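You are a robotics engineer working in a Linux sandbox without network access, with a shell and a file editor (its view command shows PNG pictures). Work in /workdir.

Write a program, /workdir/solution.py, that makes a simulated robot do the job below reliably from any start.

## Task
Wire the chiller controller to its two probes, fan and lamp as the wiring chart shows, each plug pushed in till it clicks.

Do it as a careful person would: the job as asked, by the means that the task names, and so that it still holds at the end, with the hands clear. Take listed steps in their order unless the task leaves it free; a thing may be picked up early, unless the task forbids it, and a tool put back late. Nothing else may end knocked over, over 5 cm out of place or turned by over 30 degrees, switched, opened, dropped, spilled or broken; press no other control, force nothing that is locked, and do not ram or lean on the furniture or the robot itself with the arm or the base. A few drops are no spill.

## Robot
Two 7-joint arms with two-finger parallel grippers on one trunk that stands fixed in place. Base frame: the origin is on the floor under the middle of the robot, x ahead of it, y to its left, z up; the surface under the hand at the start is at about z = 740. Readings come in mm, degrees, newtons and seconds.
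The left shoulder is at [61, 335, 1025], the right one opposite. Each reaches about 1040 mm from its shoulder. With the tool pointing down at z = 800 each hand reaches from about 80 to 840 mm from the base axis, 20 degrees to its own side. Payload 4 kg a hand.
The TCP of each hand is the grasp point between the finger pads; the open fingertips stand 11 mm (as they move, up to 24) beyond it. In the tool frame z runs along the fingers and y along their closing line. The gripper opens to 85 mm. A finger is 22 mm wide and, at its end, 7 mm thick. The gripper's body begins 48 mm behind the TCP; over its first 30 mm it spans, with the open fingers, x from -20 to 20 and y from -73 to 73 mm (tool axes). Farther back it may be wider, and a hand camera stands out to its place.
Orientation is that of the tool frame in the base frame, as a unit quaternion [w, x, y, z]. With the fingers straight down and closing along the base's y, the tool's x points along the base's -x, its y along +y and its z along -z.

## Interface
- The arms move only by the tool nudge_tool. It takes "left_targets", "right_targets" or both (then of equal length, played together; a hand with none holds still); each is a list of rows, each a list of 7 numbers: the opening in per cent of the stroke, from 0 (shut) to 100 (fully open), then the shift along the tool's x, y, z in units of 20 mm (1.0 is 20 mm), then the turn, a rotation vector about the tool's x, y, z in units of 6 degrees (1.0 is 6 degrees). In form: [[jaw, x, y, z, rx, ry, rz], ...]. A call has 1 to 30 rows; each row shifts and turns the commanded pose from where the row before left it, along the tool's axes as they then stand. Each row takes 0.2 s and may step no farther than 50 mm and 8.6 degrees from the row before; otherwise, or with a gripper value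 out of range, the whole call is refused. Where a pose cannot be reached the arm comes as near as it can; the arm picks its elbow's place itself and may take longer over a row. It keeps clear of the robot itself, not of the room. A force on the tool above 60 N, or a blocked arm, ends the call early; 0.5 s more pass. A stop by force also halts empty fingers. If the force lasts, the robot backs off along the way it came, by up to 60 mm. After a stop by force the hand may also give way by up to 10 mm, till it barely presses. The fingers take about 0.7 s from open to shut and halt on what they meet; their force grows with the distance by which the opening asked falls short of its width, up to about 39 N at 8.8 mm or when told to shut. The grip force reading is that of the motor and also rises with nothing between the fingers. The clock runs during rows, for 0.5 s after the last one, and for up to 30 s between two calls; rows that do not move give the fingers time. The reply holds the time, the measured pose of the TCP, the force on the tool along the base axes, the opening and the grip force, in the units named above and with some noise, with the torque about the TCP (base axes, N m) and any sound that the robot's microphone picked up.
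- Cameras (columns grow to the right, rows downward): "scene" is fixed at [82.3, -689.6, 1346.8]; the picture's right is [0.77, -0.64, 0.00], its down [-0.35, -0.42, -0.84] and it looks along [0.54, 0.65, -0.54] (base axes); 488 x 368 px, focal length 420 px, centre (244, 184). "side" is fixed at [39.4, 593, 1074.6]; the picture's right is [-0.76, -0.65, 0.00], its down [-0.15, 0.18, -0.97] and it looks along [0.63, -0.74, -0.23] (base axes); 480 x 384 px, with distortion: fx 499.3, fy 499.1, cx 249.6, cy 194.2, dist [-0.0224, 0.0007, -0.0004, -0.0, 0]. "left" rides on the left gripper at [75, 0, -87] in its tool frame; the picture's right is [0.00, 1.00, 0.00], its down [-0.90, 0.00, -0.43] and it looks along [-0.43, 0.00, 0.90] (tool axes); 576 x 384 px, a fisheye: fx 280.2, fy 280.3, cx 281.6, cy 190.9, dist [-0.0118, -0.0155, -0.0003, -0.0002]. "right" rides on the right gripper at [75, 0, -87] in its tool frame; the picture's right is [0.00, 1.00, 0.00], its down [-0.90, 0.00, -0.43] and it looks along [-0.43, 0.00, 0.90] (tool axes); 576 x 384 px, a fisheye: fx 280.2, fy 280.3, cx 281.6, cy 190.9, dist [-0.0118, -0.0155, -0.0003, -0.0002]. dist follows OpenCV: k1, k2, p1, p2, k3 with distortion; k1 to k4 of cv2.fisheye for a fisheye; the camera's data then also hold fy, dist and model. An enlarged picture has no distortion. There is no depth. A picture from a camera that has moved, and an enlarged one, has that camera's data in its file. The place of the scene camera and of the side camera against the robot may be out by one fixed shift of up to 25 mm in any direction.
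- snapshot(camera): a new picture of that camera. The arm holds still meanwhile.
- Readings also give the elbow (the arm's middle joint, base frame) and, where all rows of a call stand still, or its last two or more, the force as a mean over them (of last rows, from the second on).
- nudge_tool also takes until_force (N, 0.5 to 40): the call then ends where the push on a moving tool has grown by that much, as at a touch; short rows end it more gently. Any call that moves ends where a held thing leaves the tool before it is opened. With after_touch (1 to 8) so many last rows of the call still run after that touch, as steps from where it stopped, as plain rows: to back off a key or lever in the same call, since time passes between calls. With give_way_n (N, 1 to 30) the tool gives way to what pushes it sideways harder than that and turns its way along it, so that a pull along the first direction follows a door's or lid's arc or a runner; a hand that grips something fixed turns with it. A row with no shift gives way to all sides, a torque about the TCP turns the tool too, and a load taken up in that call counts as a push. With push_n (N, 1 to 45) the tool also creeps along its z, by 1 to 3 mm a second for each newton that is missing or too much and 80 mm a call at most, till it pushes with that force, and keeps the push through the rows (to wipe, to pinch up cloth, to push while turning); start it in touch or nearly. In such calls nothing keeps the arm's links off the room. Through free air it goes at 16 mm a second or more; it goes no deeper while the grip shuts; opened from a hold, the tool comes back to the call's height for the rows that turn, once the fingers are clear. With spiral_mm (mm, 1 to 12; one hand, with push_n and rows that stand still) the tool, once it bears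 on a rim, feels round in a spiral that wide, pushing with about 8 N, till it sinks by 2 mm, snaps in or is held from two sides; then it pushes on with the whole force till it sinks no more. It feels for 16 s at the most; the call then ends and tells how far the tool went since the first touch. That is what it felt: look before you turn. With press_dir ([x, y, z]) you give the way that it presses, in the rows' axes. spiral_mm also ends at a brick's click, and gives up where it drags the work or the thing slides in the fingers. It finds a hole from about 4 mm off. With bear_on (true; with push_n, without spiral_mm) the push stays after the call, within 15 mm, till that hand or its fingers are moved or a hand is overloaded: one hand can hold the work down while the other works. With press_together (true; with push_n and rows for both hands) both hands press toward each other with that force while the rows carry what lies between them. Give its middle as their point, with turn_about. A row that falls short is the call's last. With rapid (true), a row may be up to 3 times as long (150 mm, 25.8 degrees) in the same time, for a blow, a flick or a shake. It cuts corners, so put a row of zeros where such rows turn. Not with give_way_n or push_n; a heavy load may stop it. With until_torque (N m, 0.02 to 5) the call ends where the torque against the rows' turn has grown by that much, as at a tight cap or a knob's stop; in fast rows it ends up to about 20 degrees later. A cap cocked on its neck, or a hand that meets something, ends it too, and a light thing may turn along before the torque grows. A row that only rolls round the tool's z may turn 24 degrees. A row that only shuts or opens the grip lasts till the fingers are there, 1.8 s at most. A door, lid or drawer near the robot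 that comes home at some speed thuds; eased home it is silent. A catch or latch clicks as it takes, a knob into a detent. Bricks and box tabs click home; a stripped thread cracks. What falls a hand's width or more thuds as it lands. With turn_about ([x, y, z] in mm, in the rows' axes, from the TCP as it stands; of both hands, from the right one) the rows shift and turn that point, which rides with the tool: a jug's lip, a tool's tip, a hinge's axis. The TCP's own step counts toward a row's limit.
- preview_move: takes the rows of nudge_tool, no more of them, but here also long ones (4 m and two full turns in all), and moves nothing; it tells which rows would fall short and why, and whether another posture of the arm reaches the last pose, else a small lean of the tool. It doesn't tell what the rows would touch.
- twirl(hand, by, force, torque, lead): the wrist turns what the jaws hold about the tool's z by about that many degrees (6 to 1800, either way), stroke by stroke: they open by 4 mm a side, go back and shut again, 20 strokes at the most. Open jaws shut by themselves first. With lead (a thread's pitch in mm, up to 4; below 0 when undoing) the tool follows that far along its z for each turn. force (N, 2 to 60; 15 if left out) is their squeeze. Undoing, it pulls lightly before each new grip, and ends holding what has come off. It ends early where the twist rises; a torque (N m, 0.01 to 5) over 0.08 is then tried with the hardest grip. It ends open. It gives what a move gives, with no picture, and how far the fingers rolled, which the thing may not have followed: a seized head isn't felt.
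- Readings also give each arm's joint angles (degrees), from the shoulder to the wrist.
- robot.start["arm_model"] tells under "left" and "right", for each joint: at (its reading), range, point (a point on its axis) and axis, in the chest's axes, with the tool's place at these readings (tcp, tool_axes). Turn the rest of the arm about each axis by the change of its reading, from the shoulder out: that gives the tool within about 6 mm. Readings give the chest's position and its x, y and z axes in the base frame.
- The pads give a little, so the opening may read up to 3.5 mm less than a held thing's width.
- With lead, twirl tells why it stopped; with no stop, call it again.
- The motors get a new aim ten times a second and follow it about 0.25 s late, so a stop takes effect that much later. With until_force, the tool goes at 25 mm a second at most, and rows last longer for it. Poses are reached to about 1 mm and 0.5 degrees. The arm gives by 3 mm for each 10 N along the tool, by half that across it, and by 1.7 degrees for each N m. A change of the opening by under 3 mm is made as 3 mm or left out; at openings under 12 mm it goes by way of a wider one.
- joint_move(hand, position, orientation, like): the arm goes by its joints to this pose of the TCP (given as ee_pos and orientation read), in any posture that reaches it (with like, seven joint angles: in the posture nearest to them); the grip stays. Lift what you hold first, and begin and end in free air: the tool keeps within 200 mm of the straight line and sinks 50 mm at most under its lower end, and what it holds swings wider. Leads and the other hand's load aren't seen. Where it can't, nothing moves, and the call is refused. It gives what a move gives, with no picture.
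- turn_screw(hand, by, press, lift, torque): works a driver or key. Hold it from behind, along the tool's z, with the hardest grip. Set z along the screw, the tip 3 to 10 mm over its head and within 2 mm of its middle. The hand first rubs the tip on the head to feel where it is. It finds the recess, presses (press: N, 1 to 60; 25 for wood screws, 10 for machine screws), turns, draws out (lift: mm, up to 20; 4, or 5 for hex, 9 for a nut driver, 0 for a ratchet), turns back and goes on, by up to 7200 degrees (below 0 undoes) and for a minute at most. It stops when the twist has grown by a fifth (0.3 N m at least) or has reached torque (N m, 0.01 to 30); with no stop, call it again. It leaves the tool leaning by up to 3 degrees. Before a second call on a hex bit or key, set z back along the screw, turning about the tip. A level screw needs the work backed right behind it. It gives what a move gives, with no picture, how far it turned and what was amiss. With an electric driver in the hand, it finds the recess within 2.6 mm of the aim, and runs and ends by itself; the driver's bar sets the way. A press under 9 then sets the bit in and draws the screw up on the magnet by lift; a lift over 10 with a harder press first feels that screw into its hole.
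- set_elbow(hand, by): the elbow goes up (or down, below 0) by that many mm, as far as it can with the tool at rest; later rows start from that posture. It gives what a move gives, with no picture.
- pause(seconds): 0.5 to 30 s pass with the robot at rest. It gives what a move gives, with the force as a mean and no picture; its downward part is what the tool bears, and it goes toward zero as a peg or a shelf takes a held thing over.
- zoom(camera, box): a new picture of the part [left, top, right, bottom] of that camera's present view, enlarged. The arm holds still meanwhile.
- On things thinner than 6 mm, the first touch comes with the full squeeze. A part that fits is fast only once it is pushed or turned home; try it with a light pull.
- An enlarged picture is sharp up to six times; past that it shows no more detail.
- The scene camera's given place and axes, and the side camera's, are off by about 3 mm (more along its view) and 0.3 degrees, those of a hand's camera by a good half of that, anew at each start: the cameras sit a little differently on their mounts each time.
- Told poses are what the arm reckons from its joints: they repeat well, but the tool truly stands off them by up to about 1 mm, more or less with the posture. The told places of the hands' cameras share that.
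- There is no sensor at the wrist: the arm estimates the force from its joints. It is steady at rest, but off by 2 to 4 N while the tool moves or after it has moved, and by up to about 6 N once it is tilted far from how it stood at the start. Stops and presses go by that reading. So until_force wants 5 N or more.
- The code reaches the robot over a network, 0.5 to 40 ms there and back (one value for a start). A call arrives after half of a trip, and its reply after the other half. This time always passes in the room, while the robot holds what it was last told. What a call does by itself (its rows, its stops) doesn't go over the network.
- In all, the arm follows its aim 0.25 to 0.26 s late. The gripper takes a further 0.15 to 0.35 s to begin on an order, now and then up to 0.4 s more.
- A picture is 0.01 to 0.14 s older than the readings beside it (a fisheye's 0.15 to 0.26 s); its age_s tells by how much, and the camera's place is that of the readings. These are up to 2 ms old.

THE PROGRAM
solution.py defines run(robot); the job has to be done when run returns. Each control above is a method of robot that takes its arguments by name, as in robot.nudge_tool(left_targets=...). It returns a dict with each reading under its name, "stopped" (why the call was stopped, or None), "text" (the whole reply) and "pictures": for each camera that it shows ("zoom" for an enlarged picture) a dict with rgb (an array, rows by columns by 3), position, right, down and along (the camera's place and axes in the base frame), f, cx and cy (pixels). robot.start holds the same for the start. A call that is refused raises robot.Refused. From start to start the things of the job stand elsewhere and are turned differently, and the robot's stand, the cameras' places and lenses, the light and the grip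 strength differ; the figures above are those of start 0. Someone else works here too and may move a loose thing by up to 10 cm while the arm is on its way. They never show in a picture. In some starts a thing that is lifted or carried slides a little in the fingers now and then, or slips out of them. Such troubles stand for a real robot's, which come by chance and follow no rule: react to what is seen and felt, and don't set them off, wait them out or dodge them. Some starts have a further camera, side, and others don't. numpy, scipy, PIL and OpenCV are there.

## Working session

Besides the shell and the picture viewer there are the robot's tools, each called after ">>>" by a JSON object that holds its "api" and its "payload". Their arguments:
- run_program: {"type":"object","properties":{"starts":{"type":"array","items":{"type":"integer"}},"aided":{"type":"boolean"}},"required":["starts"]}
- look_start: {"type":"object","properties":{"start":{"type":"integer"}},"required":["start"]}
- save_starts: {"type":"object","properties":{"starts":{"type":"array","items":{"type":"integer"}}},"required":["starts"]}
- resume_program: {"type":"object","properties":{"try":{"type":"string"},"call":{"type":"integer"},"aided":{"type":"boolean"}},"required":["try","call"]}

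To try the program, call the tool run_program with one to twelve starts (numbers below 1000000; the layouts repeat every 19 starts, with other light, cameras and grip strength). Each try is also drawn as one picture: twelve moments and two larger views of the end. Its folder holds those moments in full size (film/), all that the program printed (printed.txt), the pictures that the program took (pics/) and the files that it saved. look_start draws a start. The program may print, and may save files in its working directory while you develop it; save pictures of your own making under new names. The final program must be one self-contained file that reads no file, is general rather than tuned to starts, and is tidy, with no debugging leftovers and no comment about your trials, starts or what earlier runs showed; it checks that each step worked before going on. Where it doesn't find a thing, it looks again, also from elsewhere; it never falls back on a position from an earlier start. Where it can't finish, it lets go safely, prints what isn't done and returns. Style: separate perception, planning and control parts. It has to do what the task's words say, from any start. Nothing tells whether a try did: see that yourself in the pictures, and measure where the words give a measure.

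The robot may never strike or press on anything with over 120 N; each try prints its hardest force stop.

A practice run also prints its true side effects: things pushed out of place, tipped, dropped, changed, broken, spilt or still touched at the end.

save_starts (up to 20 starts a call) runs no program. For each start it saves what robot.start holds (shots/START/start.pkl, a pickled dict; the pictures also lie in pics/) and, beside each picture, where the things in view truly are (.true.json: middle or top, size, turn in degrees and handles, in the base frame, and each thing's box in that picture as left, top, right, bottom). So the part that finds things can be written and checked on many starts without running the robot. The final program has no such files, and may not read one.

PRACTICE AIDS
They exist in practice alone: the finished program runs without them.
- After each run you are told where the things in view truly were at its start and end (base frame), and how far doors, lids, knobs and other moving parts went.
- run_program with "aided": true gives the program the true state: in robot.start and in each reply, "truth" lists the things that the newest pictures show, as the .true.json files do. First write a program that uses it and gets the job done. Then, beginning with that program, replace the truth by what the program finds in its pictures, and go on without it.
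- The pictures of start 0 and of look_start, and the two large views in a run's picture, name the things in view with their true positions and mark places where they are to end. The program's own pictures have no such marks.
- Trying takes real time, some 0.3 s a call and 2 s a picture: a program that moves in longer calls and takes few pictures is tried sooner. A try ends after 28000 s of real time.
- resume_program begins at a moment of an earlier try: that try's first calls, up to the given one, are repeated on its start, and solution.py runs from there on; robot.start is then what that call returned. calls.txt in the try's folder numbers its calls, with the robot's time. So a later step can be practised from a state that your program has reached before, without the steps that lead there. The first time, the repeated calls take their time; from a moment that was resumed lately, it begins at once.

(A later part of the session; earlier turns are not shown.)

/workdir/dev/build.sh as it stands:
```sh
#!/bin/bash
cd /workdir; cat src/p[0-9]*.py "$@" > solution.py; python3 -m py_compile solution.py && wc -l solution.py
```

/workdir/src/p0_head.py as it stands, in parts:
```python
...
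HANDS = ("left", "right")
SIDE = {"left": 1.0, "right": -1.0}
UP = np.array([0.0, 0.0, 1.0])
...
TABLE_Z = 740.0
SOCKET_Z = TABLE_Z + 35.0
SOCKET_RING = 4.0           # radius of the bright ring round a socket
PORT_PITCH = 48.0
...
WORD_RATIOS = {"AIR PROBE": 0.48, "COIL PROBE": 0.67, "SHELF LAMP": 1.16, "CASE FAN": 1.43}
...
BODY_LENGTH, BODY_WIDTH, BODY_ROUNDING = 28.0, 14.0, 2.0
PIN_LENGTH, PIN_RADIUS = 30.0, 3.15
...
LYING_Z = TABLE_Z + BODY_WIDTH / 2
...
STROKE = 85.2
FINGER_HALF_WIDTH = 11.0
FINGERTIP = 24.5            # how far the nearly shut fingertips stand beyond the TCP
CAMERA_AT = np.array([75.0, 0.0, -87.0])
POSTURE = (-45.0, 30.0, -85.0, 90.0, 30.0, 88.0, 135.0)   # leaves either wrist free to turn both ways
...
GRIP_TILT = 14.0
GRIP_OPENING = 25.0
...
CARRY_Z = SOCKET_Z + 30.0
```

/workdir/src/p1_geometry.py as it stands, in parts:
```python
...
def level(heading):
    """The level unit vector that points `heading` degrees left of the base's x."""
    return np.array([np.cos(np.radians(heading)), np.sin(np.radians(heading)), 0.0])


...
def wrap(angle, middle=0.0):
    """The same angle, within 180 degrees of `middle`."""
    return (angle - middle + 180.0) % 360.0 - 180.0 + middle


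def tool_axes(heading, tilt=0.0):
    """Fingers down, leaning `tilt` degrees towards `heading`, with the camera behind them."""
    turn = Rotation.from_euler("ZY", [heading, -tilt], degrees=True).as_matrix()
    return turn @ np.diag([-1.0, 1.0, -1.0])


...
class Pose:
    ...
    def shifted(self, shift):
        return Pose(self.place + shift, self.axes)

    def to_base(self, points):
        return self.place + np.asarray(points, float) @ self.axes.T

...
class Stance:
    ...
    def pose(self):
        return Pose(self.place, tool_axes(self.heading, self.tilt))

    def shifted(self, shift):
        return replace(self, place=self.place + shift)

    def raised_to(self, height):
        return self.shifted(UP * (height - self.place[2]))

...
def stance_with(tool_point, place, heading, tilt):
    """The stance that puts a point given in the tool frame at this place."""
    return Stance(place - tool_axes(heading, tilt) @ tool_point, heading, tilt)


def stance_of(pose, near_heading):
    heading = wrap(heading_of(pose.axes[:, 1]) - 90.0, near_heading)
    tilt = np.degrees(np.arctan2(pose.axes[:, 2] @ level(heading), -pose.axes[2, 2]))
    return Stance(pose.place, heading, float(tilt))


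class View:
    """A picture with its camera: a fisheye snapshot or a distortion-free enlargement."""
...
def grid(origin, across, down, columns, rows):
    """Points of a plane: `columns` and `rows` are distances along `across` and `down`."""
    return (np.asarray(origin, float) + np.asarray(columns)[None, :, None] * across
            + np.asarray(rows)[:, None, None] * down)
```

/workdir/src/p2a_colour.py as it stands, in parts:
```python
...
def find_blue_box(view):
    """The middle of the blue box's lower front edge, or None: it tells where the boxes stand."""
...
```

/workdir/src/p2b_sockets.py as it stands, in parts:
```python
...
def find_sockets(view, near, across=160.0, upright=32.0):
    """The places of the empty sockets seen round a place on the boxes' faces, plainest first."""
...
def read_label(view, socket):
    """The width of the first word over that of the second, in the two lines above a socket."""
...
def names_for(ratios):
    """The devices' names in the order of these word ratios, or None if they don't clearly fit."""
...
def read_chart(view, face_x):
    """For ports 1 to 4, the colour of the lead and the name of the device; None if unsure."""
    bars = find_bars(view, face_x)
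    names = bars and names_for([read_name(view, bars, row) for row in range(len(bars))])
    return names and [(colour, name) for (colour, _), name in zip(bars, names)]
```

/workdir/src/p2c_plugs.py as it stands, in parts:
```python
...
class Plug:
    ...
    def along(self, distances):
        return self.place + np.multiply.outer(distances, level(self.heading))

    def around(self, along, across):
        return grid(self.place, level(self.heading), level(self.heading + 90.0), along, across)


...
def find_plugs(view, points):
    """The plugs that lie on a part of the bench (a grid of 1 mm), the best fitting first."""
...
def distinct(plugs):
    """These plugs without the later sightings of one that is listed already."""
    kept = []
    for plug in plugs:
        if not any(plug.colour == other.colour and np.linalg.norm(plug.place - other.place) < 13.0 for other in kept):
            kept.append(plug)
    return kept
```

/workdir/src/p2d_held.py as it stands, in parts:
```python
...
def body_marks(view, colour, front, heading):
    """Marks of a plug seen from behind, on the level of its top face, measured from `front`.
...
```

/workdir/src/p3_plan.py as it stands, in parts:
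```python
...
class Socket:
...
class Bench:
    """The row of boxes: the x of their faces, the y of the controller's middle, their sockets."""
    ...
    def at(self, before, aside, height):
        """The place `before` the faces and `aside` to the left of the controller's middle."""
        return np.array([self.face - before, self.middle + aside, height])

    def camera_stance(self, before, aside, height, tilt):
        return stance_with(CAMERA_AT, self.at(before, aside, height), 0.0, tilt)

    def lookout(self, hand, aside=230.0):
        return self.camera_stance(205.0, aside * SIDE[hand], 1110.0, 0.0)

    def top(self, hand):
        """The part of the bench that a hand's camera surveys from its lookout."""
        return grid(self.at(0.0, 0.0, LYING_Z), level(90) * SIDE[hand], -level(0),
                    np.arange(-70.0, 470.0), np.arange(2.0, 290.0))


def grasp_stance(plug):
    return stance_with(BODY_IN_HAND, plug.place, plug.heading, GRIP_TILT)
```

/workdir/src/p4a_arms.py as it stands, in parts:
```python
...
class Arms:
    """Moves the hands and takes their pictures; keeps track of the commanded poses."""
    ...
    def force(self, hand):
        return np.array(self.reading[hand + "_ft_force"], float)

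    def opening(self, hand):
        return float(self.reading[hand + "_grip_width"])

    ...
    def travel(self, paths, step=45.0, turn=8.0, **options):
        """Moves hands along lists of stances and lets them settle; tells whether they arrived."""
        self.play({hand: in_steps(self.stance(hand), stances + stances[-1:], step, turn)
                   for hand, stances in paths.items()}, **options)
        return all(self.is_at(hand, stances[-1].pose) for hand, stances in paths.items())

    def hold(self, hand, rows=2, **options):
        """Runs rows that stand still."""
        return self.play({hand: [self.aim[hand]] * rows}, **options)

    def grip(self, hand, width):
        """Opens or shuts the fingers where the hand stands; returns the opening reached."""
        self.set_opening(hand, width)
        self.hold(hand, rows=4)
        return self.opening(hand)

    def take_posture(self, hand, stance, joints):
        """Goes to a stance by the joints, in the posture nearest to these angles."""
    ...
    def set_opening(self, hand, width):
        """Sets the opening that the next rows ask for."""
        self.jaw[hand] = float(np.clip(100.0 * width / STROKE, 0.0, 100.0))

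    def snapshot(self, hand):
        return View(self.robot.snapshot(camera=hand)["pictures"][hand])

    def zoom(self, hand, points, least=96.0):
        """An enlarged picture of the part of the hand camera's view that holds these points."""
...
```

```bash
cd /workdir && sed -i '/^BODY_IN_HAND/d' src/p0_head.py && python3 - <<'E'
s=open('src/p3_plan.py').read()
s=s[:s.index('def grasp_stance')]
s+='''def body_in_hand(clearance):
    """The middle of a held body in the tool frame, if it was taken with the heel this far off the bench."""
    return HEEL + np.array([BODY_LENGTH / 2, 0.0, BODY_WIDTH / 2 - clearance]) @ tool_axes(0.0, GRIP_TILT)


def wrist_heading(hand, heading):
    """The heading as this hand's wrist reaches it from straight ahead."""
    return wrap(heading, 150.0 * SIDE[hand])


def hand_outline(opening):
    """Points on the outside of the gripper in the tool frame."""
    sections = ((FINGERTIP, 11.0, opening / 2 + 7.5), (-5.0, 13.0, opening / 2 + 14.0), (-27.0, 20.0, opening / 2 + 33.0),
                (-45.0, 20.0, opening / 4 + 49.0), (-69.0, 20.0, opening / 6 + 63.0), (-95.0, 42.0, 42.0))
    rings = np.array([[[x * depth, y * width, z] for x in (-1, 0, 1) for y in (-1, 1)] for z, depth, width in sections])
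    shares = np.linspace(0.0, 1.0, 5)[:, None, None, None]
    return (rings[:-1] * (1.0 - shares) + rings[1:] * shares).reshape(-1, 3)


def clearance(bench, stance, opening):
    """How far the gripper stays from the boxes and from the plugs that are in them."""
    blocks = [(bench.at(0.0, -105.0, 0.0), bench.at(-150.0, 105.0, TABLE_Z + 96.0))]
    for socket in bench.sockets:
        if socket.name in WORD_RATIOS:
            blocks.append((socket.place + [0.0, -39.0, -35.0], socket.place + [80.0, 39.0, 36.0]))
            blocks.append((socket.place + [15.0, -39.0, 0.0], socket.place + [80.0, 39.0, 112.0]))
        if socket.filled:
            blocks.append((socket.place + [-45.0, -7.0, -7.0], socket.place + [0.0, 7.0, 7.0]))
    low, high = np.array(blocks).transpose(1, 0, 2)
    points = stance.pose.to_base(hand_outline(opening))[:, None]
    return np.linalg.norm(np.maximum(np.maximum(low - points, points - high), 0.0), axis=-1).min()


def socket_for(bench, plug, plugs):
    """The empty socket for a plug: of a lead's two ends, the left one goes to the left socket."""
    empty = sorted((s for s in bench.sockets if s.colour == plug.colour and not s.filled), key=lambda s: s.place[1])
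    others = [other for other in plugs if other.colour == plug.colour and other is not plug]
    if len(empty) == 2 and others:
        return empty[int(plug.place[1] > others[0].place[1])]
    return min(empty, key=lambda s: abs(s.place[1] - plug.place[1]), default=None)
'''
open('src/p3_plan.py','w').write(s)
s=open('src/p0_head.py').read()
s=s.replace('''FINGER_HALF_WIDTH = 11.0
''','').replace('''CAMERA_AT =''','''HEEL = np.array([11.0, 0.0, FINGERTIP])     # the fingertips' lowest edge when they lean forward
CAMERA_AT =''')
open('src/p0_head.py','w').write(s)
E
cat > src/p5_task.py <<'E'


class Trouble(Exception):
    """A step did not work."""


class Wiring:
    """The job: finds the sockets, reads the chart and plugs in one lead's end after the other."""

    def __init__(self, robot):
        self.arms = Arms(robot)
        self.bench = None

    def say(self, text):
        print(f"{self.arms.reading['t']:6.1f} s  {text}")

    # --- Finding the sockets and reading the chart ---

    def survey(self):
        arms = self.arms
        box = find_blue_box(View(arms.robot.start["pictures"]["left"]))
        bench = self.bench = Bench(box[0] - 10.0, box[1] - 180.0)
        for hand in HANDS:
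            arms.take_posture(hand, bench.lookout(hand), POSTURE)
        arms.travel({hand: [bench.camera_stance(290.0, 170.0 * SIDE[hand], 1050.0, 25.0)] for hand in HANDS})
        seen = []
        for hand in HANDS:
            for aside in (60.0, 240.0):
                middle = bench.at(0.0, aside * SIDE[hand], SOCKET_Z)
                view = arms.zoom(hand, grid(middle, level(90), UP, [-120.0, 120.0], [-15.0, 45.0]))
                seen += [(place, read_label(view, place)) for place in find_sockets(view, middle)]
        groups = []
        for place, ratio in sorted(seen, key=lambda item: -item[0][1]):
            if not groups or groups[-1][-1][0][1] - place[1] > 15.0:
                groups.append([])
            groups[-1].append((place, ratio))
        places = [np.mean([place for place, _ in group], axis=0) for group in groups]
        ratios = [np.nanmedian([ratio for _, ratio in group]) for group in groups]
        first = next(i for i in range(len(places) - 3) if abs(places[i][1] - places[i + 3][1] - 3 * PORT_PITCH) < 10)
        names = names_for(ratios[:first] + ratios[first + 4:])
        names[first:first] = [f"PORT {n}" for n in (1, 2, 3, 4)]
        bench = self.bench = Bench(np.mean(places, axis=0)[0], np.mean(places[first:first + 4], axis=0)[1])
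        bench.sockets = [Socket(name, np.array([bench.face, place[1], SOCKET_Z])) for name, place in zip(names, places)]
        self.say(f"face {bench.face:.1f} middle {bench.middle:.1f} " + str([(s.name, round(s.place[1] - bench.middle)) for s in bench.sockets]))
        arms.travel({"left": [bench.camera_stance(150.0, 40.0, 1180.0, 38.0)], "right": [bench.lookout("right", 330.0)]})
        chart = read_chart(arms.snapshot("left"), bench.face)
        self.say(str(chart))
        for port, (colour, device) in enumerate(chart, start=1):
            for socket in bench.sockets:
                if socket.name in (f"PORT {port}", device):
                    socket.colour = colour

    # --- Choosing ---

    def look_over(self):
        arms, bench = self.arms, self.bench
        arms.travel({hand: [bench.lookout(hand)] for hand in HANDS})
        plugs = []
        for hand in HANDS:
            plugs += find_plugs(arms.snapshot(hand), bench.top(hand))
        plugs = [plug for plug in distinct(plugs) if not any(
            s.filled and s.colour == plug.colour and np.linalg.norm((plug.place - s.place)[:2]) < 25.0 for s in bench.sockets)]
        self.say("see " + " ".join(f"{p.colour[0]}({bench.face - p.place[0]:.0f},{p.place[1] - bench.middle:.0f},{p.heading:.0f})" for p in plugs))
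        return plugs

    def aside(self, hand, *places):
        """The path on which the other hand makes room for work at these places."""
        other = HANDS[hand == "left"]
        reach = max((place[1] - self.bench.middle) * SIDE[other] for place in places)
        return {other: [self.bench.lookout(other, float(np.clip(reach + 340.0, 230.0, 520.0)))]}

    def rake(self, hand, plug):
        arms, bench = self.arms, self.bench
        before = max(bench.face - plug.place[0] - 14.0, 24.0)
        heel = bench.at(before, plug.along(-3.0)[1] - bench.middle, TABLE_Z + 2.0)
        down = stance_with(HEEL, heel, 0.0, 20.0)
        above = down.shifted(-down.pose.axes[:, 2] * 22.0)
        arms.set_opening(hand, 13.0)
        arms.travel({hand: [above.shifted([-40.0, 0.0, 110.0]), above], **self.aside(hand, heel)})
        arms.snapshot(hand)
        free = arms.travel({hand: [down]}, step=4.0, until_force=6.0)
        self.say(f"rake down {free} heel {arms.pose(hand).to_base(HEEL).round(1)} {arms.reading['stopped']} F {arms.force(hand)}")
        start = arms.stance(hand).shifted(UP * (0.0 if free else -1.5))
        end = start.shifted([before - 72.0, 0.0, 0.0])
        arms.travel({hand: [start, end]}, step=8.0)
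        self.say(f"rake end F {arms.force(hand)}")
        arms.snapshot(hand)
        arms.travel({hand: [end.shifted([4.0, 0.0, 20.0]), end.shifted([0.0, 0.0, 120.0])]})

    def pick(self, hand, plug, socket):
        arms, bench = self.arms, self.bench
        in_hand = body_in_hand(2.4)
        heading = wrist_heading(hand, plug.heading)
        grasp = stance_with(in_hand, plug.place, heading, GRIP_TILT)
        arms.set_opening(hand, GRIP_OPENING)
        if not arms.travel({hand: [grasp.shifted(UP * 130.0), grasp.shifted(UP * 45.0)], **self.aside(hand, plug.place, socket.place)}):
            raise Trouble("could not get over the plug")
        view = arms.snapshot(hand)
        near = [p for p in find_plugs(view, plug.around(np.arange(-45.0, 45.0), np.arange(-40.0, 40.0))) if p.colour == plug.colour]
        if not near:
            raise Trouble("the plug is not there any more")
        close = near[0]
        self.say(f"close look moved {(close.place - plug.place).round(1)} turned {wrap(close.heading - plug.heading):.1f}")
        grasp = stance_with(in_hand, close.place, wrap(close.heading, heading), GRIP_TILT)
        arms.travel({hand: [grasp.shifted(UP * 18.0)]}, step=15.0)
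        if not arms.travel({hand: [grasp]}, step=5.0, until_force=8.0):
            self.say(f"descent ended at {(arms.pose(hand).place - grasp.place).round(1)} {arms.reading['stopped']}")
        width = arms.grip(hand, 0.0)
        self.say(f"width {width} F {arms.force(hand)} off {(arms.pose(hand).place - grasp.place).round(1)}")
        if not 12.5 < width < 15.5:
            arms.grip(hand, GRIP_OPENING)
            raise Trouble("the grip missed")
        in_hand = in_hand + (grasp.place - arms.pose(hand).place)[2] * UP @ grasp.pose.axes
        return in_hand, self.marks(hand, plug.colour, in_hand)[1]

    def marks(self, hand, colour, in_hand):
        arms = self.arms
        heading = arms.stance(hand).heading
        body = arms.pose(hand).to_base(in_hand)
        view = arms.zoom(hand, grid(body, level(heading), level(heading + 90.0), [-36.0, 75.0], [-15.0, 15.0]))
        marks = body_marks(view, colour, body + level(heading) * BODY_LENGTH / 2, heading)
        self.say(f"marks {None if marks is None else marks.round(2)} width {arms.opening(hand)}")
        return view, marks

    def plug_in(self, hand, socket, in_hand, marks):
        arms, bench = self.arms, self.bench

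        def holding(place, heading=0.0):
            return stance_with(in_hand, place, heading, GRIP_TILT)

        start, body = arms.stance(hand), arms.pose(hand).to_base(in_hand)
        lifted = np.array([min(body[0], bench.face - 90.0), body[1], CARRY_Z])
        home = socket.place - level(0) * BODY_LENGTH / 2
        ready = holding(home - level(0) * (PIN_LENGTH + 10.0))
        path = [start.shifted(UP * 15.0), holding(lifted, start.heading), holding(home + [-95.0, 0.0, CARRY_Z - SOCKET_Z]), ready.shifted(UP * 15.0), ready]
        if not arms.travel({hand: path}, step=25.0, turn=7.0):
            self.say(f"carry ended at {(arms.pose(hand).place - ready.place).round(1)} {arms.reading['stopped']}")
        view, now = self.marks(hand, socket.colour, in_hand)
        if now is None or arms.opening(hand) < 12.0:
            arms.grip(hand, GRIP_OPENING)
            raise Trouble("the plug slipped out")
        holes = find_sockets(view, socket.place, across=14.0, upright=14.0)
        self.say(f"holes {[(h - socket.place).round(1) for h in holes]} slide {(now - marks).round(2)} off {(arms.pose(hand).place - ready.place).round(1)}")
        hole = holes[0] if holes else socket.place
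        home = hole - [BODY_LENGTH / 2 + marks[0], marks[3], 0.0]
        arms.travel({hand: [holding(home - level(0) * (PIN_LENGTH + 3.0))]}, step=4.0)
        heard = False
        for push in (18.0, 28.0):
            arms.hold(hand, push_n=push, spiral_mm=5.0, press_dir=(level(0) @ arms.aim[hand].axes).tolist())
            heard = heard or "snap" in str(arms.reading.get("heard"))
            short = arms.pose(hand).to_base(in_hand) - home
            self.say(f"push {push} heard {arms.reading.get('heard')} short {short.round(1)} tilt {arms.stance(hand).tilt:.1f} F {arms.force(hand)} {[l for l in arms.reading['text'].splitlines() if 'since the first' in l]} {str(arms.reading['stopped'])[30:90]}")
            if heard:
                break
        if not heard:
            arms.travel({hand: [ready]}, step=8.0)
            arms.snapshot(hand)
            arms.travel({hand: [holding(bench.at(130.0, socket.place[1] - bench.middle, LYING_Z + 3.0))]}, step=15.0)
            arms.grip(hand, GRIP_OPENING)
            raise Trouble("no click")
        socket.filled = True
        arms.grip(hand, GRIP_OPENING)
        self.marks(hand, socket.colour, in_hand)

    def withdraw(self, hand):
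        stance = self.arms.stance(hand)
        clear = stance.shifted(-stance.pose.axes[:, 2] * 30.0)
        self.arms.travel({hand: [clear, clear.raised_to(930.0).shifted([-20.0, 0.0, 0.0])]}, step=30.0)

    def work(self):
        self.survey()
        bench, failures = self.bench, {}
        for _ in range(20):
            plugs = self.look_over()
            jobs = [(plug, socket_for(bench, plug, plugs)) for plug in plugs]
            jobs = [(plug, socket) for plug, socket in jobs if socket and failures.get(socket.name, 0) < 2]
            if not jobs:
                break
            def rank(job):
                mates = [p for p in plugs if p.colour == job[0].colour]
                return (len(mates), -np.mean([p.place[0] for p in mates]), -job[0].place[1])
            plug, socket = min(jobs, key=rank)
            hand = HANDS[int(plug.place[1] < bench.middle)]
            if abs(wrist_heading(hand, plug.heading)) > 200.0:
                hand = HANDS[hand == "left"]
            room = clearance(bench, stance_with(body_in_hand(2.4), plug.place, plug.heading, GRIP_TILT), GRIP_OPENING)
            self.say(f"== {hand} {plug.colour} -> {socket.name} room {room:.0f}")
            try:
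                if room < 3.0:
                    self.rake(HANDS[int(plug.place[1] < bench.middle)], plug)
                    continue
                self.plug_in(hand, socket, *self.pick(hand, plug, socket))
            except Trouble as trouble:
                self.say(f"TROUBLE {trouble}")
                failures[socket.name] = failures.get(socket.name, 0) + 1
            self.withdraw(hand)
        self.say("left: " + str([s.name for s in bench.sockets if not s.filled]))


def run(robot):
    Wiring(robot).work()
E
dev/build.sh
```

```text
886 solution.py
```

>>> {"api": "run_program", "payload": {"starts": [0]}}

```text
start 0: the program ran to its end; ended at 237 s after 138 calls; force stops 0; side effects: none; picture: runs/009_start0/film.png
truly, at the start (base frame, mm): green lead middle [472.0, -188.0, 743.0]; green plug middle [431.0, 66.0, 747.0], turned -89.0 degrees; green plug middle [514.0, -441.0, 747.0], turned -89.0 degrees; blue lead middle [520.0, 6.0, 743.0]; blue plug middle [528.0, 263.0, 747.0], turned -111.0 degrees; blue plug middle [510.0, -251.0, 747.0], turned -87.0 degrees; red lead middle [566.0, -161.0, 743.0]; red plug middle [540.0, 93.0, 747.0], turned -86.0 degrees; red plug middle [626.0, -411.0, 747.0], turned -99.0 degrees; yellow lead middle [608.0, -82.0, 743.0]; yellow plug middle [611.0, 175.0, 747.0], turned -89.0 degrees; yellow plug middle [580.0, -336.0, 747.0], turned -96.0 degrees
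truly, at the end (base frame, mm): green lead middle [471.0, -188.0, 743.0]; green plug middle [431.0, 66.0, 747.0], turned -72.0 degrees; green plug middle [514.0, -441.0, 747.0], turned -86.0 degrees; blue lead middle [474.0, 5.0, 743.0]; blue plug middle [528.0, 253.0, 747.0], turned -122.0 degrees; blue plug middle [500.0, -244.0, 747.0], turned -53.0 degrees; red lead middle [537.0, -114.0, 755.0]; red plug middle [659.0, 22.0, 776.0], turned 84.0 degrees; red plug middle [659.0, -230.0, 776.0], turned 111.0 degrees; yellow lead middle [510.0, -110.0, 748.0]; yellow plug middle [558.0, -50.0, 750.0], turned -177.0 degrees; yellow plug middle [572.0, -328.0, 747.0], turned -138.0 degrees; valve ball middle [618.0, -570.0, 766.0], turned 90.0 degrees; valve ball middle [668.0, -570.0, 766.0], turned 90.0 degrees; valve body middle [543.0, -609.0, 768.0], turned -90.0 degrees
e comm
 138.5 s  push 28.0 heard None short [-14.3   0.7   1.2] tilt 12.6 F [-8.8  0.1 -0.6] ['the left tool went since the first touch: [0.6, -0.3, -0.2]'] 
 143.7 s  TROUBLE no click
 147.8 s  see g(230,106,98) b(136,293,75) y(107,5,-58) b(167,-185,-72) g(151,-383,-82) y(99,-270,-55)
 147.8 s  == right yellow -> PORT 3 room 40
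 151.1 s  TROUBLE could not get over the plug
 155.0 s  see g(230,106,98) b(137,293,75) b(167,-186,-73) g(151,-383,-78) y(98,-271,-56) y(108,13,-72)
 155.0 s  == right yellow -> SHELF LAMP room 43
 158.3 s  TROUBLE could not get over the plug
 162.2 s  see g(230,106,95) b(137,293,75) b(167,-185,-72) g(151,-383,-80) y(98,-270,-55) y(108,13,-71)
 162.2 s  == right yellow -> SHELF LAMP room 44
 165.5 s  TROUBLE could not get over the plug
 169.4 s  see g(230,106,96) b(136,293,74) y(106,4,-78) b(167,-186,-71) g(151,-383,-80) y(98,-270,-55)
 169.4 s  == left blue -> COIL PROBE room 79
 173.2 s  TROUBLE could not get over the plug
 177.4 s  see g(229,106,97) b(136,293,75) y(105,4,-77) b(167,-185,-72) g(151,-383,-80) y(98,-270,-56)
 177.4 s  == left blue -> COIL PROBE room 78
 181.2 s  TROUBLE could not get over the plug
 185.4 s  see g(231,105,94) b(137,292,76) y(108,3,-76) b(167,-185,-72) g(151,-383,-80) y(98,-270,-56)
 185.4 s  == right blue -> PORT 4 room 78
 189.2 s  TROUBLE could not get over the plug
 193.4 s  see g(230,106,97) b(136,293,75) b(167,-185,-73) g(151,-383,-81) y(98,-270,-56) y(108,13,-71)
 193.4 s  == right blue -> PORT 4 room 78
 197.2 s  TROUBLE could not get over the plug
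 201.5 s  see g(230,106,97) b(137,293,74) y(107,4,-58) b(167,-185,-72) g(151,-383,-79) y(98,-271,-54)
 201.5 s  == left green -> AIR PROBE room 123
 205.9 s  TROUBLE could not get over the plug
 210.8 s  see g(230,106,97) b(137,293,73) b(167,-185,-72) g(151,-383,-82) y(98,-270,-57) y(108,13,-72)
 210.8 s  == left green -> AIR PROBE room 123
 215.2 s  TROUBLE could not get over the plug
 220.2 s  see g(230,106,96) b(136,293,74) y(106,5,-60) b(167,-185,-73) g(151,-383,-79) y(98,-270,-55)
 220.2 s  == right green -> PORT 2 room 95
 224.1 s  TROUBLE could not get over the plug
 228.6 s  see g(230,106,97) b(136,293,74) b(167,-185,-73) g(151,-383,-81) y(98,-270,-57) y(108,13,-72)
 228.6 s  == right green -> PORT 2 room 94
 232.6 s  TROUBLE could not get over the plug
 237.0 s  see g(230,105,97) b(136,293,75) y(106,4,-60) b(167,-185,-72) g(151,-383,-81) y(98,-271,-56)
 237.0 s  left: ['AIR PROBE', 'COIL PROBE', 'PORT 2', 'PORT 3', 'PORT 4', 'SHELF LAMP']
```

```bash
cd /workdir && head -62 runs/009_start0/printed.txt | cut -c1-230
```

```text
solution.py:723: RuntimeWarning: All-NaN slice encountered
  ratios = [np.nanmedian([ratio for _, ratio in group]) for group in groups]
   6.8 s  face 663.2 middle -51.8 [('AIR PROBE', 290), ('COIL PROBE', 180), ('PORT 1', 72), ('PORT 2', 24), ('PORT 3', -24), ('PORT 4', -72), ('CASE FAN', -181), ('SHELF LAMP', -291)]
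   9.7 s  [('red', 'CASE FAN'), ('green', 'AIR PROBE'), ('yellow', 'SHELF LAMP'), ('blue', 'COIL PROBE')]
  11.8 s  see g(230,106,97) b(135,303,88) r(123,133,87) y(52,214,88) b(153,-191,-92) g(152,-383,-79) r(40,-353,-78) y(82,-277,-102)
  11.8 s  == left yellow -> PORT 3 room 0
  16.3 s  rake down True heel [624.9 159.3 741.6] None F [-0.2  0.   0.7]
  18.2 s  rake end F [-0.2  0.2 -0.8]
  21.3 s  see g(230,106,98) b(134,303,88) r(123,132,88) y(84,211,98) b(153,-191,-92) g(151,-383,-82) r(40,-352,-77) y(82,-276,-102)
  21.3 s  == left red -> PORT 1 room 57
  25.4 s  close look moved [0.5 1.5 0. ] turned -0.8
  30.0 s  width 13.9 F [-0.3 -0.5  1.9] off [ 0.8  0.5 -0. ]
  30.0 s  marks [ -2.79 -31.6  -43.2   -0.7   12.6 ] width 13.9
  34.8 s  marks [ -3.05 -32.2  -43.8   -0.5   12.6 ] width 13.9
  34.8 s  holes [array([-0.2,  1.3,  0. ])] slide [-0.26 -0.6  -0.6   0.2   0.  ] off [1.1 0.4 0.2]
  41.4 s  push 18.0 heard None short [-6.4 -0.5  1.3] tilt 13.0 F [-3.7 -0.1  0.7] ['the left tool went since the first touch: [8.8, 0.0, 0.9]'] it sank and bears again, or is held from two sides; the comm
  50.5 s  push 28.0 heard snap short [-2.3 -0.3  0.7] tilt 10.6 F [-1.2  0.3 -0.2] ['the left tool went since the first touch: [4.9, -0.8, -0.3]'] it sank and bears again, or is held from two sides; the comm
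  52.3 s  marks [ -1.98 -31.2  -42.2   -0.7   13.  ] width 24.8
  55.9 s  see g(230,106,98) b(135,303,88) y(84,211,98) b(153,-191,-93) g(151,-383,-80) y(81,-277,-100) r(44,-338,-69)
  55.9 s  == right red -> CASE FAN room 0
  60.3 s  rake down False heel [ 630.  -385.6  753.6] stopped in row 6 (right hand): the force on the tool changed by as much as was asked; the commanded pose now lies on the row's line, as far along as the tool got F [1.1 0.6 0.8
  62.4 s  rake end F [0.9 1.2 0.6]
  65.5 s  see g(230,105,98) b(134,302,88) y(83,210,99) b(153,-191,-91) g(151,-383,-80) y(80,-277,-98) r(57,-337,-82)
  65.5 s  == right red -> CASE FAN room 5
  69.4 s  close look moved [-2.1  2.2  0. ] turned -0.1
  74.2 s  width 13.9 F [-0.1 -0.4  0.9] off [-0.6 -0.5 -1.3]
  74.2 s  marks [ -1.97 -33.   -43.    -2.3   13.  ] width 13.9
  79.0 s  marks [ -2.21 -32.6  -43.4   -2.    13.2 ] width 13.9
  79.0 s  holes [] slide [-0.25  0.4  -0.4   0.3   0.2 ] off [-0.3 -0.7 -1.1]
  84.7 s  push 18.0 heard None short [-11.8  -0.1   1.3] tilt 12.7 F [-0.2  0.9 -0.1] ['the right tool went since the first touch: [18.0, -0.1, 1.8]']  it sank and bears again, or is held from two sides; the com
  95.8 s  push 28.0 heard snap short [-0.3  0.3 -0.1] tilt 4.9 F [-1.3  0.6  0.4] ['the right tool went since the first touch: [14.4, 0.6, -0.4]']  it sank and bears again, or is held from two sides; the com
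  97.5 s  marks [ -1.98 -32.4  -42.4   -1.7   13.4 ] width 24.8
 101.0 s  see g(230,106,98) b(134,302,88) y(84,210,83) g(152,-383,-80) y(98,-268,-72) b(153,-192,-88)
 101.0 s  == left yellow -> PORT 3 room 29
 104.9 s  close look moved [0.  2.7 0. ] turned 0.8
 109.8 s  width 13.9 F [-0.6 -0.4  2.4] off [ 1.1 -0.6  0.7]
 109.8 s  marks [ -2.14 -31.2  -42.6   -0.3   12.6 ] width 13.9
 114.7 s  marks [ -1.56 -31.   -42.6   -0.3   13.  ] width 13.9
 114.7 s  holes [array([0.6, 0.3, 0. ])] slide [0.58 0.2  0.   0.   0.4 ] off [ 1.6 -0.4  0.5]
 121.3 s  push 18.0 heard None short [-14.9   0.4   1.6] tilt 12.6 F [-4.9  1.4 -0.1] ['the left tool went since the first touch: [7.7, -0.7, 1.0]'] it sank and bears again, or is held from two sides; the comm
 138.5 s  push 28.0 heard None short [-14.3   0.7   1.2] tilt 12.6 F [-8.8  0.1 -0.6] ['the left tool went since the first touch: [0.6, -0.3, -0.2]'] 
 143.7 s  TROUBLE no click
 147.8 s  see g(230,106,98) b(136,293,75) y(107,5,-58) b(167,-185,-72) g(151,-383,-82) y(99,-270,-55)
 147.8 s  == right yellow -> PORT 3 room 40
 151.1 s  TROUBLE could not get over the plug
 155.0 s  see g(230,106,98) b(137,293,75) b(167,-186,-73) g(151,-383,-78) y(98,-271,-56) y(108,13,-72)
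 155.0 s  == right yellow -> SHELF LAMP room 43
 158.3 s  TROUBLE could not get over the plug
 162.2 s  see g(230,106,95) b(137,293,75) b(167,-185,-72) g(151,-383,-80) y(98,-270,-55) y(108,13,-71)
 162.2 s  == right yellow -> SHELF LAMP room 44
 165.5 s  TROUBLE could not get over the plug
 169.4 s  see g(230,106,96) b(136,293,74) y(106,4,-78) b(167,-186,-71) g(151,-383,-80) y(98,-270,-55)
 169.4 s  == left blue -> COIL PROBE room 79
 173.2 s  TROUBLE could not get over the plug
 177.4 s  see g(229,106,97) b(136,293,75) y(105,4,-77) b(167,-185,-72) g(151,-383,-80) y(98,-270,-56)
 177.4 s  == left blue -> COIL PROBE room 78
 181.2 s  TROUBLE could not get over the plug
 185.4 s  see g(231,105,94) b(137,292,76) y(108,3,-76) b(167,-185,-72) g(151,-383,-80) y(98,-270,-56)
 185.4 s  == right blue -> PORT 4 room 78
 189.2 s  TROUBLE could not get over the plug
 193.4 s  see g(230,106,97) b(136,293,75) b(167,-185,-73) g(151,-383,-81) y(98,-270,-56) y(108,13,-71)
 193.4 s  == right blue -> PORT 4 room 78
```

View /workdir/runs/009_start0/film.png

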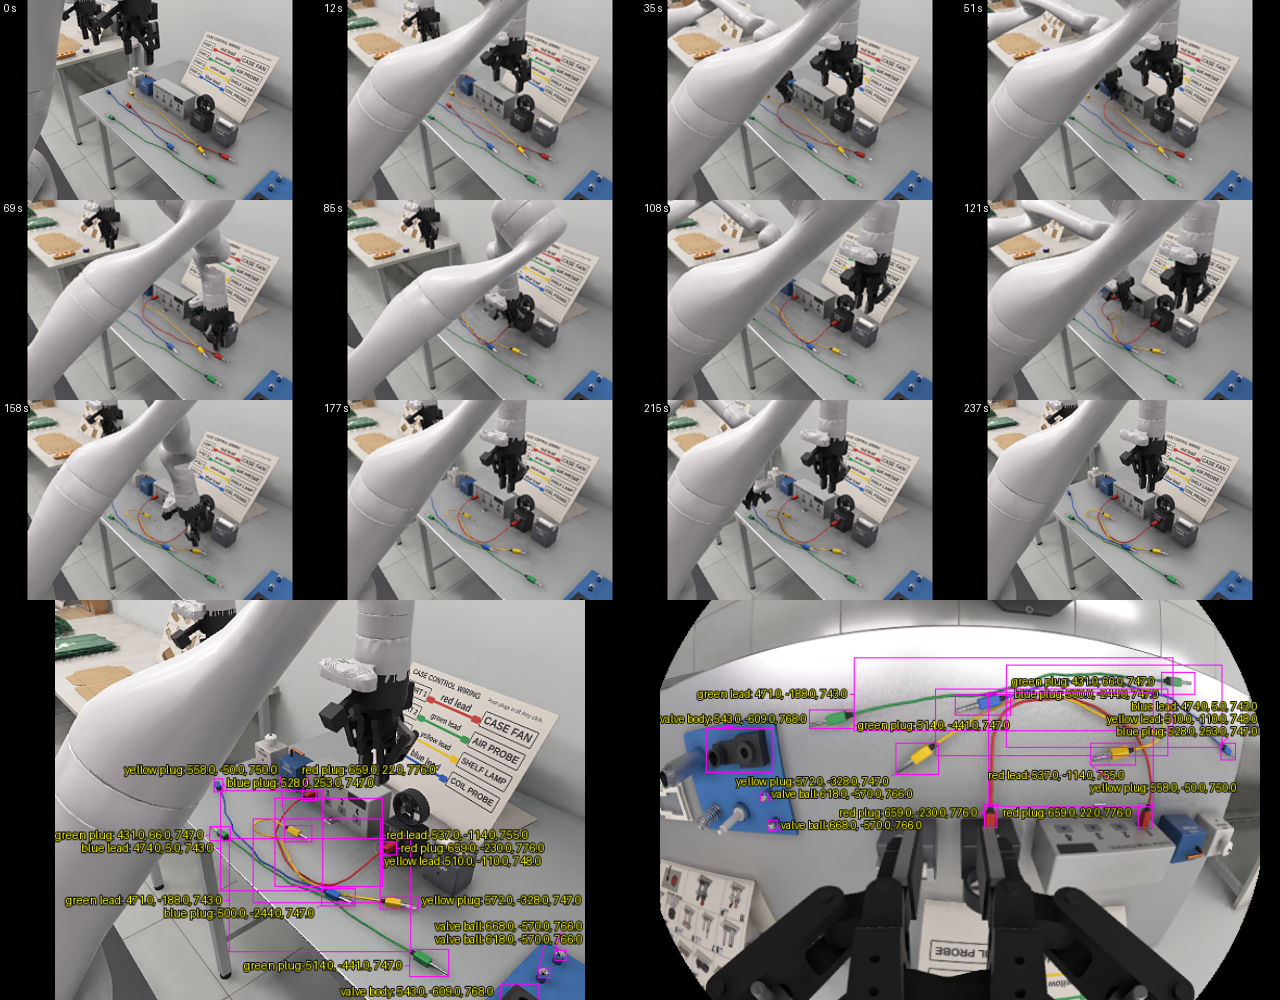

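```bash
cd /workdir && sed -n 60,82p runs/009_start0/calls.txt; sed -i 's/^SOCKET_Z = TABLE_Z + 35.0/SOCKET_Z = TABLE_Z + 36.0/' src/p0_head.py
cat > tmp/e1.py <<'E'


def run(robot):
    arms = Arms(robot); h = 'left'; arms.jaw[h] = 0.0
    ih = body_in_hand(2.4)
    def log(tag):
        r = arms.reading; p = arms.pose(h); b = p.to_base(ih); s = stance_of(p, 0); a = arms.aim[h]
        print(tag, 'body', b.round(1), 'tilt %.1f hd %.1f' % (s.tilt, s.heading), 'aim-body', (a.to_base(ih) - b).round(1), 'aimtilt %.1f' % arms.stance(h).tilt,
              'F', r[h + '_ft_force'], 'T', r[h + '_wrist_torque'], r.get('heard'), r['stopped'])
    log('start')
    b0 = arms.pose(h).to_base(ih)
    want = b0 + [13, 0, 1.0]
    arms.travel({h: [stance_with(ih, want, 0, 14)]}, step=3.0); log('in')
    for i in range(16):
        p = arms.pose(h); b = p.to_base(ih); s = stance_of(p, 0); a = arms.stance(h); ab = arms.aim[h].to_base(ih)
        new = stance_with(ih, ab + [2.5, 0, 0], a.heading, a.tilt + (14 - s.tilt))
        arms.travel({h: [new]}); log(i)
        if arms.reading.get('heard') or arms.force(h)[0] < -42: break
E
dev/build.sh tmp/e1.py
```

```text
60 97.6 s zoom
61 99.4 s nudge_tool
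62 101.0 s nudge_tool
63 101.0 s snapshot
64 101.3 s snapshot
65 104.9 s nudge_tool
66 104.9 s snapshot
67 106.1 s nudge_tool
68 107.7 s nudge_tool
69 109.8 s nudge_tool
70 109.8 s zoom
71 114.7 s nudge_tool
72 114.7 s zoom
73 116.2 s nudge_tool
74 121.3 s nudge_tool
75 138.5 s nudge_tool
76 140.0 s nudge_tool
77 140.0 s snapshot
78 142.0 s nudge_tool
79 143.7 s nudge_tool
80 145.6 s nudge_tool
81 147.8 s nudge_tool
82 147.8 s snapshot
904 solution.py
```

>>> {"api": "resume_program", "payload": {"try": "009_start0", "call": 73}}

```text
start 0: the program ran to its end; ended at 128 s after 12 calls; force stops 0; side effects: ctl yellow lead a is still touched; picture: runs/010_start0/film.png
truly, at the start (base frame, mm): green lead middle [472.0, -188.0, 743.0]; green plug middle [431.0, 66.0, 747.0], turned -89.0 degrees; green plug middle [514.0, -441.0, 747.0], turned -89.0 degrees; blue lead middle [520.0, 6.0, 743.0]; blue plug middle [528.0, 263.0, 747.0], turned -111.0 degrees; blue plug middle [510.0, -251.0, 747.0], turned -87.0 degrees; red lead middle [566.0, -161.0, 743.0]; red plug middle [540.0, 93.0, 747.0], turned -86.0 degrees; red plug middle [626.0, -411.0, 747.0], turned -99.0 degrees; yellow lead middle [608.0, -82.0, 743.0]; yellow plug middle [611.0, 175.0, 747.0], turned -89.0 degrees; yellow plug middle [580.0, -336.0, 747.0], turned -96.0 degrees
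truly, at the end (base frame, mm): green lead middle [472.0, -188.0, 743.0]; green plug middle [431.0, 66.0, 747.0], turned -88.0 degrees; green plug middle [514.0, -441.0, 747.0], turned -88.0 degrees; blue lead middle [503.0, 3.0, 743.0]; blue plug middle [528.0, 260.0, 747.0], turned 125.0 degrees; blue plug middle [501.0, -252.0, 747.0], turned 12.0 degrees; red lead middle [551.0, -128.0, 759.0]; red plug middle [659.0, 22.0, 776.0], turned 85.0 degrees; red plug middle [659.0, -230.0, 776.0], turned 47.0 degrees; yellow lead middle [553.0, -146.0, 750.0]; yellow plug middle [659.0, -74.0, 776.0], turned 99.0 degrees; yellow plug middle [572.0, -328.0, 747.0], turned -140.0 degrees; wiring chart middle [950.0, -132.0, 873.0], turned -98.0 degrees; valve ball middle [618.0, -570.0, 766.0], turned 90.0 degrees; valve body middle [543.0, -609.0, 768.0], turned -90.0 degrees; valve ball middle [668.0, -570.0, 766.0], turned 90.0 degrees
start body [619.8 -75.3 775.9] tilt 14.2 hd 0.1 aim-body [0. 0. 0.] aimtilt 14.2 F [-2.3, 1.5, -0.3] T [-0.22, -0.49, 0.12] None None
in body [629.7 -75.2 776.9] tilt 13.7 hd 0.3 aim-body [ 3.1 -0.  -0. ] aimtilt 14.0 F [-8.6, 3.7, 0.4] T [-0.06, -0.14, 0.05] None None
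0 body [631.  -75.1 776.4] tilt 14.0 hd 0.1 aim-body [ 4.4 -0.2  0.5] aimtilt 14.3 F [-11.3, 5.1, 1.8] T [0.0, -0.06, 0.24] None None
1 body [635.3 -75.  776.4] tilt 14.0 hd 0.1 aim-body [ 2.6 -0.3  0.5] aimtilt 14.3 F [-7.6, 4.3, -0.3] T [0.01, -0.23, 0.21] None None
2 body [636.5 -75.1 776.6] tilt 13.8 hd 0.2 aim-body [ 3.9 -0.2  0.3] aimtilt 14.3 F [-10.1, 5.6, 1.2] T [0.08, -0.25, 0.11] None None
3 body [636.8 -75.1 776.6] tilt 13.6 hd 0.2 aim-body [ 6.1 -0.2  0.3] aimtilt 14.5 F [-13.7, 6.2, 1.6] T [0.09, -0.18, 0.18] None None
4 body [637.1 -75.2 776.4] tilt 13.8 hd 0.3 aim-body [ 8.3 -0.1  0.5] aimtilt 15.0 F [-16.8, 7.1, 2.5] T [0.14, -0.15, 0.21] None None
5 body [637.7 -75.1 776.2] tilt 14.1 hd 0.1 aim-body [10.1 -0.1  0.7] aimtilt 15.2 F [-20.0, 8.9, 3.6] T [0.15, -0.09, 0.44] None None
6 body [638.4 -75.1 776.5] tilt 13.7 hd 0.2 aim-body [11.9 -0.2  0.4] aimtilt 15.1 F [-23.7, 10.1, 5.4] T [0.21, 0.01, 0.49] None None
7 body [638.9 -75.1 776.3] tilt 14.0 hd 0.2 aim-body [14.  -0.2  0.6] aimtilt 15.4 F [-28.3, 10.8, 6.1] T [0.41, 0.04, 0.5] None None
8 body [644.9 -75.  776.4] tilt 14.3 hd 0.3 aim-body [10.4 -0.3  0.5] aimtilt 15.4 F [-21.6, 8.8, 4.5] T [0.35, -0.09, 0.11] None None
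9 body [647.2 -74.9 776.4] tilt 14.3 hd 0.3 aim-body [10.6 -0.4  0.5] aimtilt 15.1 F [-21.3, 8.2, 4.3] T [0.26, -0.03, 0.18] None None
10 body [649.  -74.7 776.4] tilt 13.8 hd 0.2 aim-body [11.4 -0.6  0.5] aimtilt 14.9 F [-24.5, 9.9, 5.2] T [0.3, -0.1, 0.27] snap None
```

```bash
cd /workdir
cat > tmp/e1.py <<'E'


def run(robot):
    arms = Arms(robot); h = 'left'; arms.jaw[h] = 0.0
    ih = body_in_hand(2.4)
    def log(tag):
        r = arms.reading; p = arms.pose(h); b = p.to_base(ih); s = stance_of(p, 0); a = arms.aim[h]
        print(tag, 'body', b.round(1), 'tilt %.1f hd %.1f' % (s.tilt, s.heading), 'aim-body', (a.to_base(ih) - b).round(1), 'aimtilt %.1f' % arms.stance(h).tilt,
              'F', r[h + '_ft_force'], 'T', r[h + '_wrist_torque'], r.get('heard'), r['stopped'])
    log('start')
    b0 = arms.pose(h).to_base(ih)
    arms.travel({h: [stance_with(ih, b0 + [1, 0, 0.5], 0, 14)]}, step=3.0); log('near')
    f0 = arms.force(h)
    want = b0 + [10, 0, 0.5]
    arms.travel({h: [stance_with(ih, want, 0, 14)]}, step=3.0); log('in')
    for i in range(18):
        p = arms.pose(h); b = p.to_base(ih); s = stance_of(p, 0); a = arms.stance(h); ab = arms.aim[h].to_base(ih)
        f = arms.force(h) - f0
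        new = stance_with(ih, ab + [2.5, 0.2 * f[1], 0.15 * f[2]], a.heading - 0.7 * s.heading, a.tilt + 0.7 * (14 - s.tilt))
        arms.travel({h: [new]}); log(i)
        if arms.reading.get('heard') or arms.force(h)[0] < -42: break
E
dev/build.sh tmp/e1.py
```

```text
907 solution.py
```

>>> {"api": "resume_program", "payload": {"try": "009_start0", "call": 73}}

```text
start 0: the program ran to its end; ended at 130 s after 14 calls; force stops 0; side effects: ctl yellow lead a is still touched; picture: runs/011_start0/film.png
truly, at the start (base frame, mm): green lead middle [472.0, -188.0, 743.0]; green plug middle [431.0, 66.0, 747.0], turned -89.0 degrees; green plug middle [514.0, -441.0, 747.0], turned -89.0 degrees; blue lead middle [520.0, 6.0, 743.0]; blue plug middle [528.0, 263.0, 747.0], turned -111.0 degrees; blue plug middle [510.0, -251.0, 747.0], turned -87.0 degrees; red lead middle [566.0, -161.0, 743.0]; red plug middle [540.0, 93.0, 747.0], turned -86.0 degrees; red plug middle [626.0, -411.0, 747.0], turned -99.0 degrees; yellow lead middle [608.0, -82.0, 743.0]; yellow plug middle [611.0, 175.0, 747.0], turned -89.0 degrees; yellow plug middle [580.0, -336.0, 747.0], turned -96.0 degrees
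truly, at the end (base frame, mm): green lead middle [472.0, -188.0, 743.0]; green plug middle [431.0, 66.0, 747.0], turned -88.0 degrees; green plug middle [514.0, -441.0, 747.0], turned -89.0 degrees; blue lead middle [503.0, 3.0, 743.0]; blue plug middle [528.0, 260.0, 747.0], turned 122.0 degrees; blue plug middle [502.0, -252.0, 747.0], turned 13.0 degrees; red lead middle [551.0, -128.0, 759.0]; red plug middle [659.0, 22.0, 776.0], turned 85.0 degrees; red plug middle [659.0, -230.0, 776.0], turned 54.0 degrees; yellow lead middle [553.0, -146.0, 750.0]; yellow plug middle [659.0, -74.0, 776.0], turned 108.0 degrees; yellow plug middle [571.0, -328.0, 747.0], turned -140.0 degrees; wiring chart middle [950.0, -132.0, 873.0], turned -98.0 degrees; valve ball middle [618.0, -570.0, 766.0], turned 90.0 degrees; valve body middle [543.0, -609.0, 768.0], turned -90.0 degrees; valve ball middle [668.0, -570.0, 766.0], turned 90.0 degrees
start body [619.8 -75.3 775.9] tilt 14.2 hd 0.1 aim-body [0. 0. 0.] aimtilt 14.2 F [-2.3, 1.5, -0.3] T [-0.22, -0.49, 0.12] None None
near body [620.9 -75.8 776.6] tilt 13.9 hd 0.0 aim-body [-0.1  0.5 -0.2] aimtilt 14.0 F [-2.0, 0.9, 0.0] T [-0.05, -0.09, -0.09] None None
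in body [629.1 -75.2 776.5] tilt 13.8 hd 0.3 aim-body [ 0.8 -0.1 -0.1] aimtilt 14.0 F [-5.1, 4.1, 0.7] T [0.07, -0.34, -0.1] None None
0 body [629.8 -75.2 776.5] tilt 13.7 hd 0.1 aim-body [ 2.5  0.6 -0. ] aimtilt 14.2 F [-7.0, 4.1, 0.7] T [-0.07, -0.36, -0.07] None None
1 body [631.1 -74.8 776.4] tilt 14.0 hd -0.2 aim-body [3.8 0.8 0.2] aimtilt 14.4 F [-9.4, 4.5, 1.6] T [0.07, -0.29, 0.0] None None
2 body [633.9 -74.7 776.6] tilt 13.8 hd -0.2 aim-body [3.5 1.5 0.2] aimtilt 14.4 F [-7.4, 2.2, -0.6] T [0.05, -0.12, 0.0] None None
3 body [636.5 -74.7 776.8] tilt 13.8 hd -0.3 aim-body [ 3.4  1.7 -0.1] aimtilt 14.5 F [-7.8, 2.3, -0.6] T [-0.19, -0.18, 0.13] None None
4 body [636.9 -75.  776.7] tilt 13.9 hd 0.2 aim-body [5.4 2.3 0. ] aimtilt 14.7 F [-10.9, 3.2, 1.0] T [0.05, -0.17, 0.24] None None
5 body [637.2 -75.  776.5] tilt 13.9 hd 0.0 aim-body [7.6 2.7 0.4] aimtilt 14.8 F [-14.1, 3.3, 1.3] T [0.09, -0.04, 0.2] None None
6 body [637.6 -75.  776.5] tilt 13.8 hd 0.1 aim-body [9.8 3.2 0.5] aimtilt 14.8 F [-17.2, 4.2, 2.4] T [0.05, 0.06, 0.31] None None
7 body [638.1 -74.8 776.5] tilt 13.7 hd 0.1 aim-body [11.7  3.7  0.9] aimtilt 15.0 F [-20.0, 4.1, 3.0] T [0.11, 0.07, 0.31] None None
8 body [638.6 -74.6 776.4] tilt 13.9 hd -0.3 aim-body [13.7  4.1  1.5] aimtilt 15.2 F [-22.8, 5.2, 3.7] T [-0.05, 0.19, 0.31] None None
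9 body [643.  -74.6 776.7] tilt 14.0 hd -0.5 aim-body [11.9  5.   1.7] aimtilt 15.3 F [-18.5, 2.6, 1.9] T [0.03, 0.03, 0.27] None None
10 body [645.8 -75.  776.3] tilt 13.9 hd 0.0 aim-body [11.5  5.7  2.3] aimtilt 15.3 F [-17.4, 1.7, 1.1] T [0.1, -0.01, 0.0] None None
11 body [648.9 -75.  776.3] tilt 13.9 hd 0.0 aim-body [10.9  5.9  2.5] aimtilt 15.4 F [-17.7, 2.3, 1.1] T [-0.04, -0.05, 0.0] snap None
```

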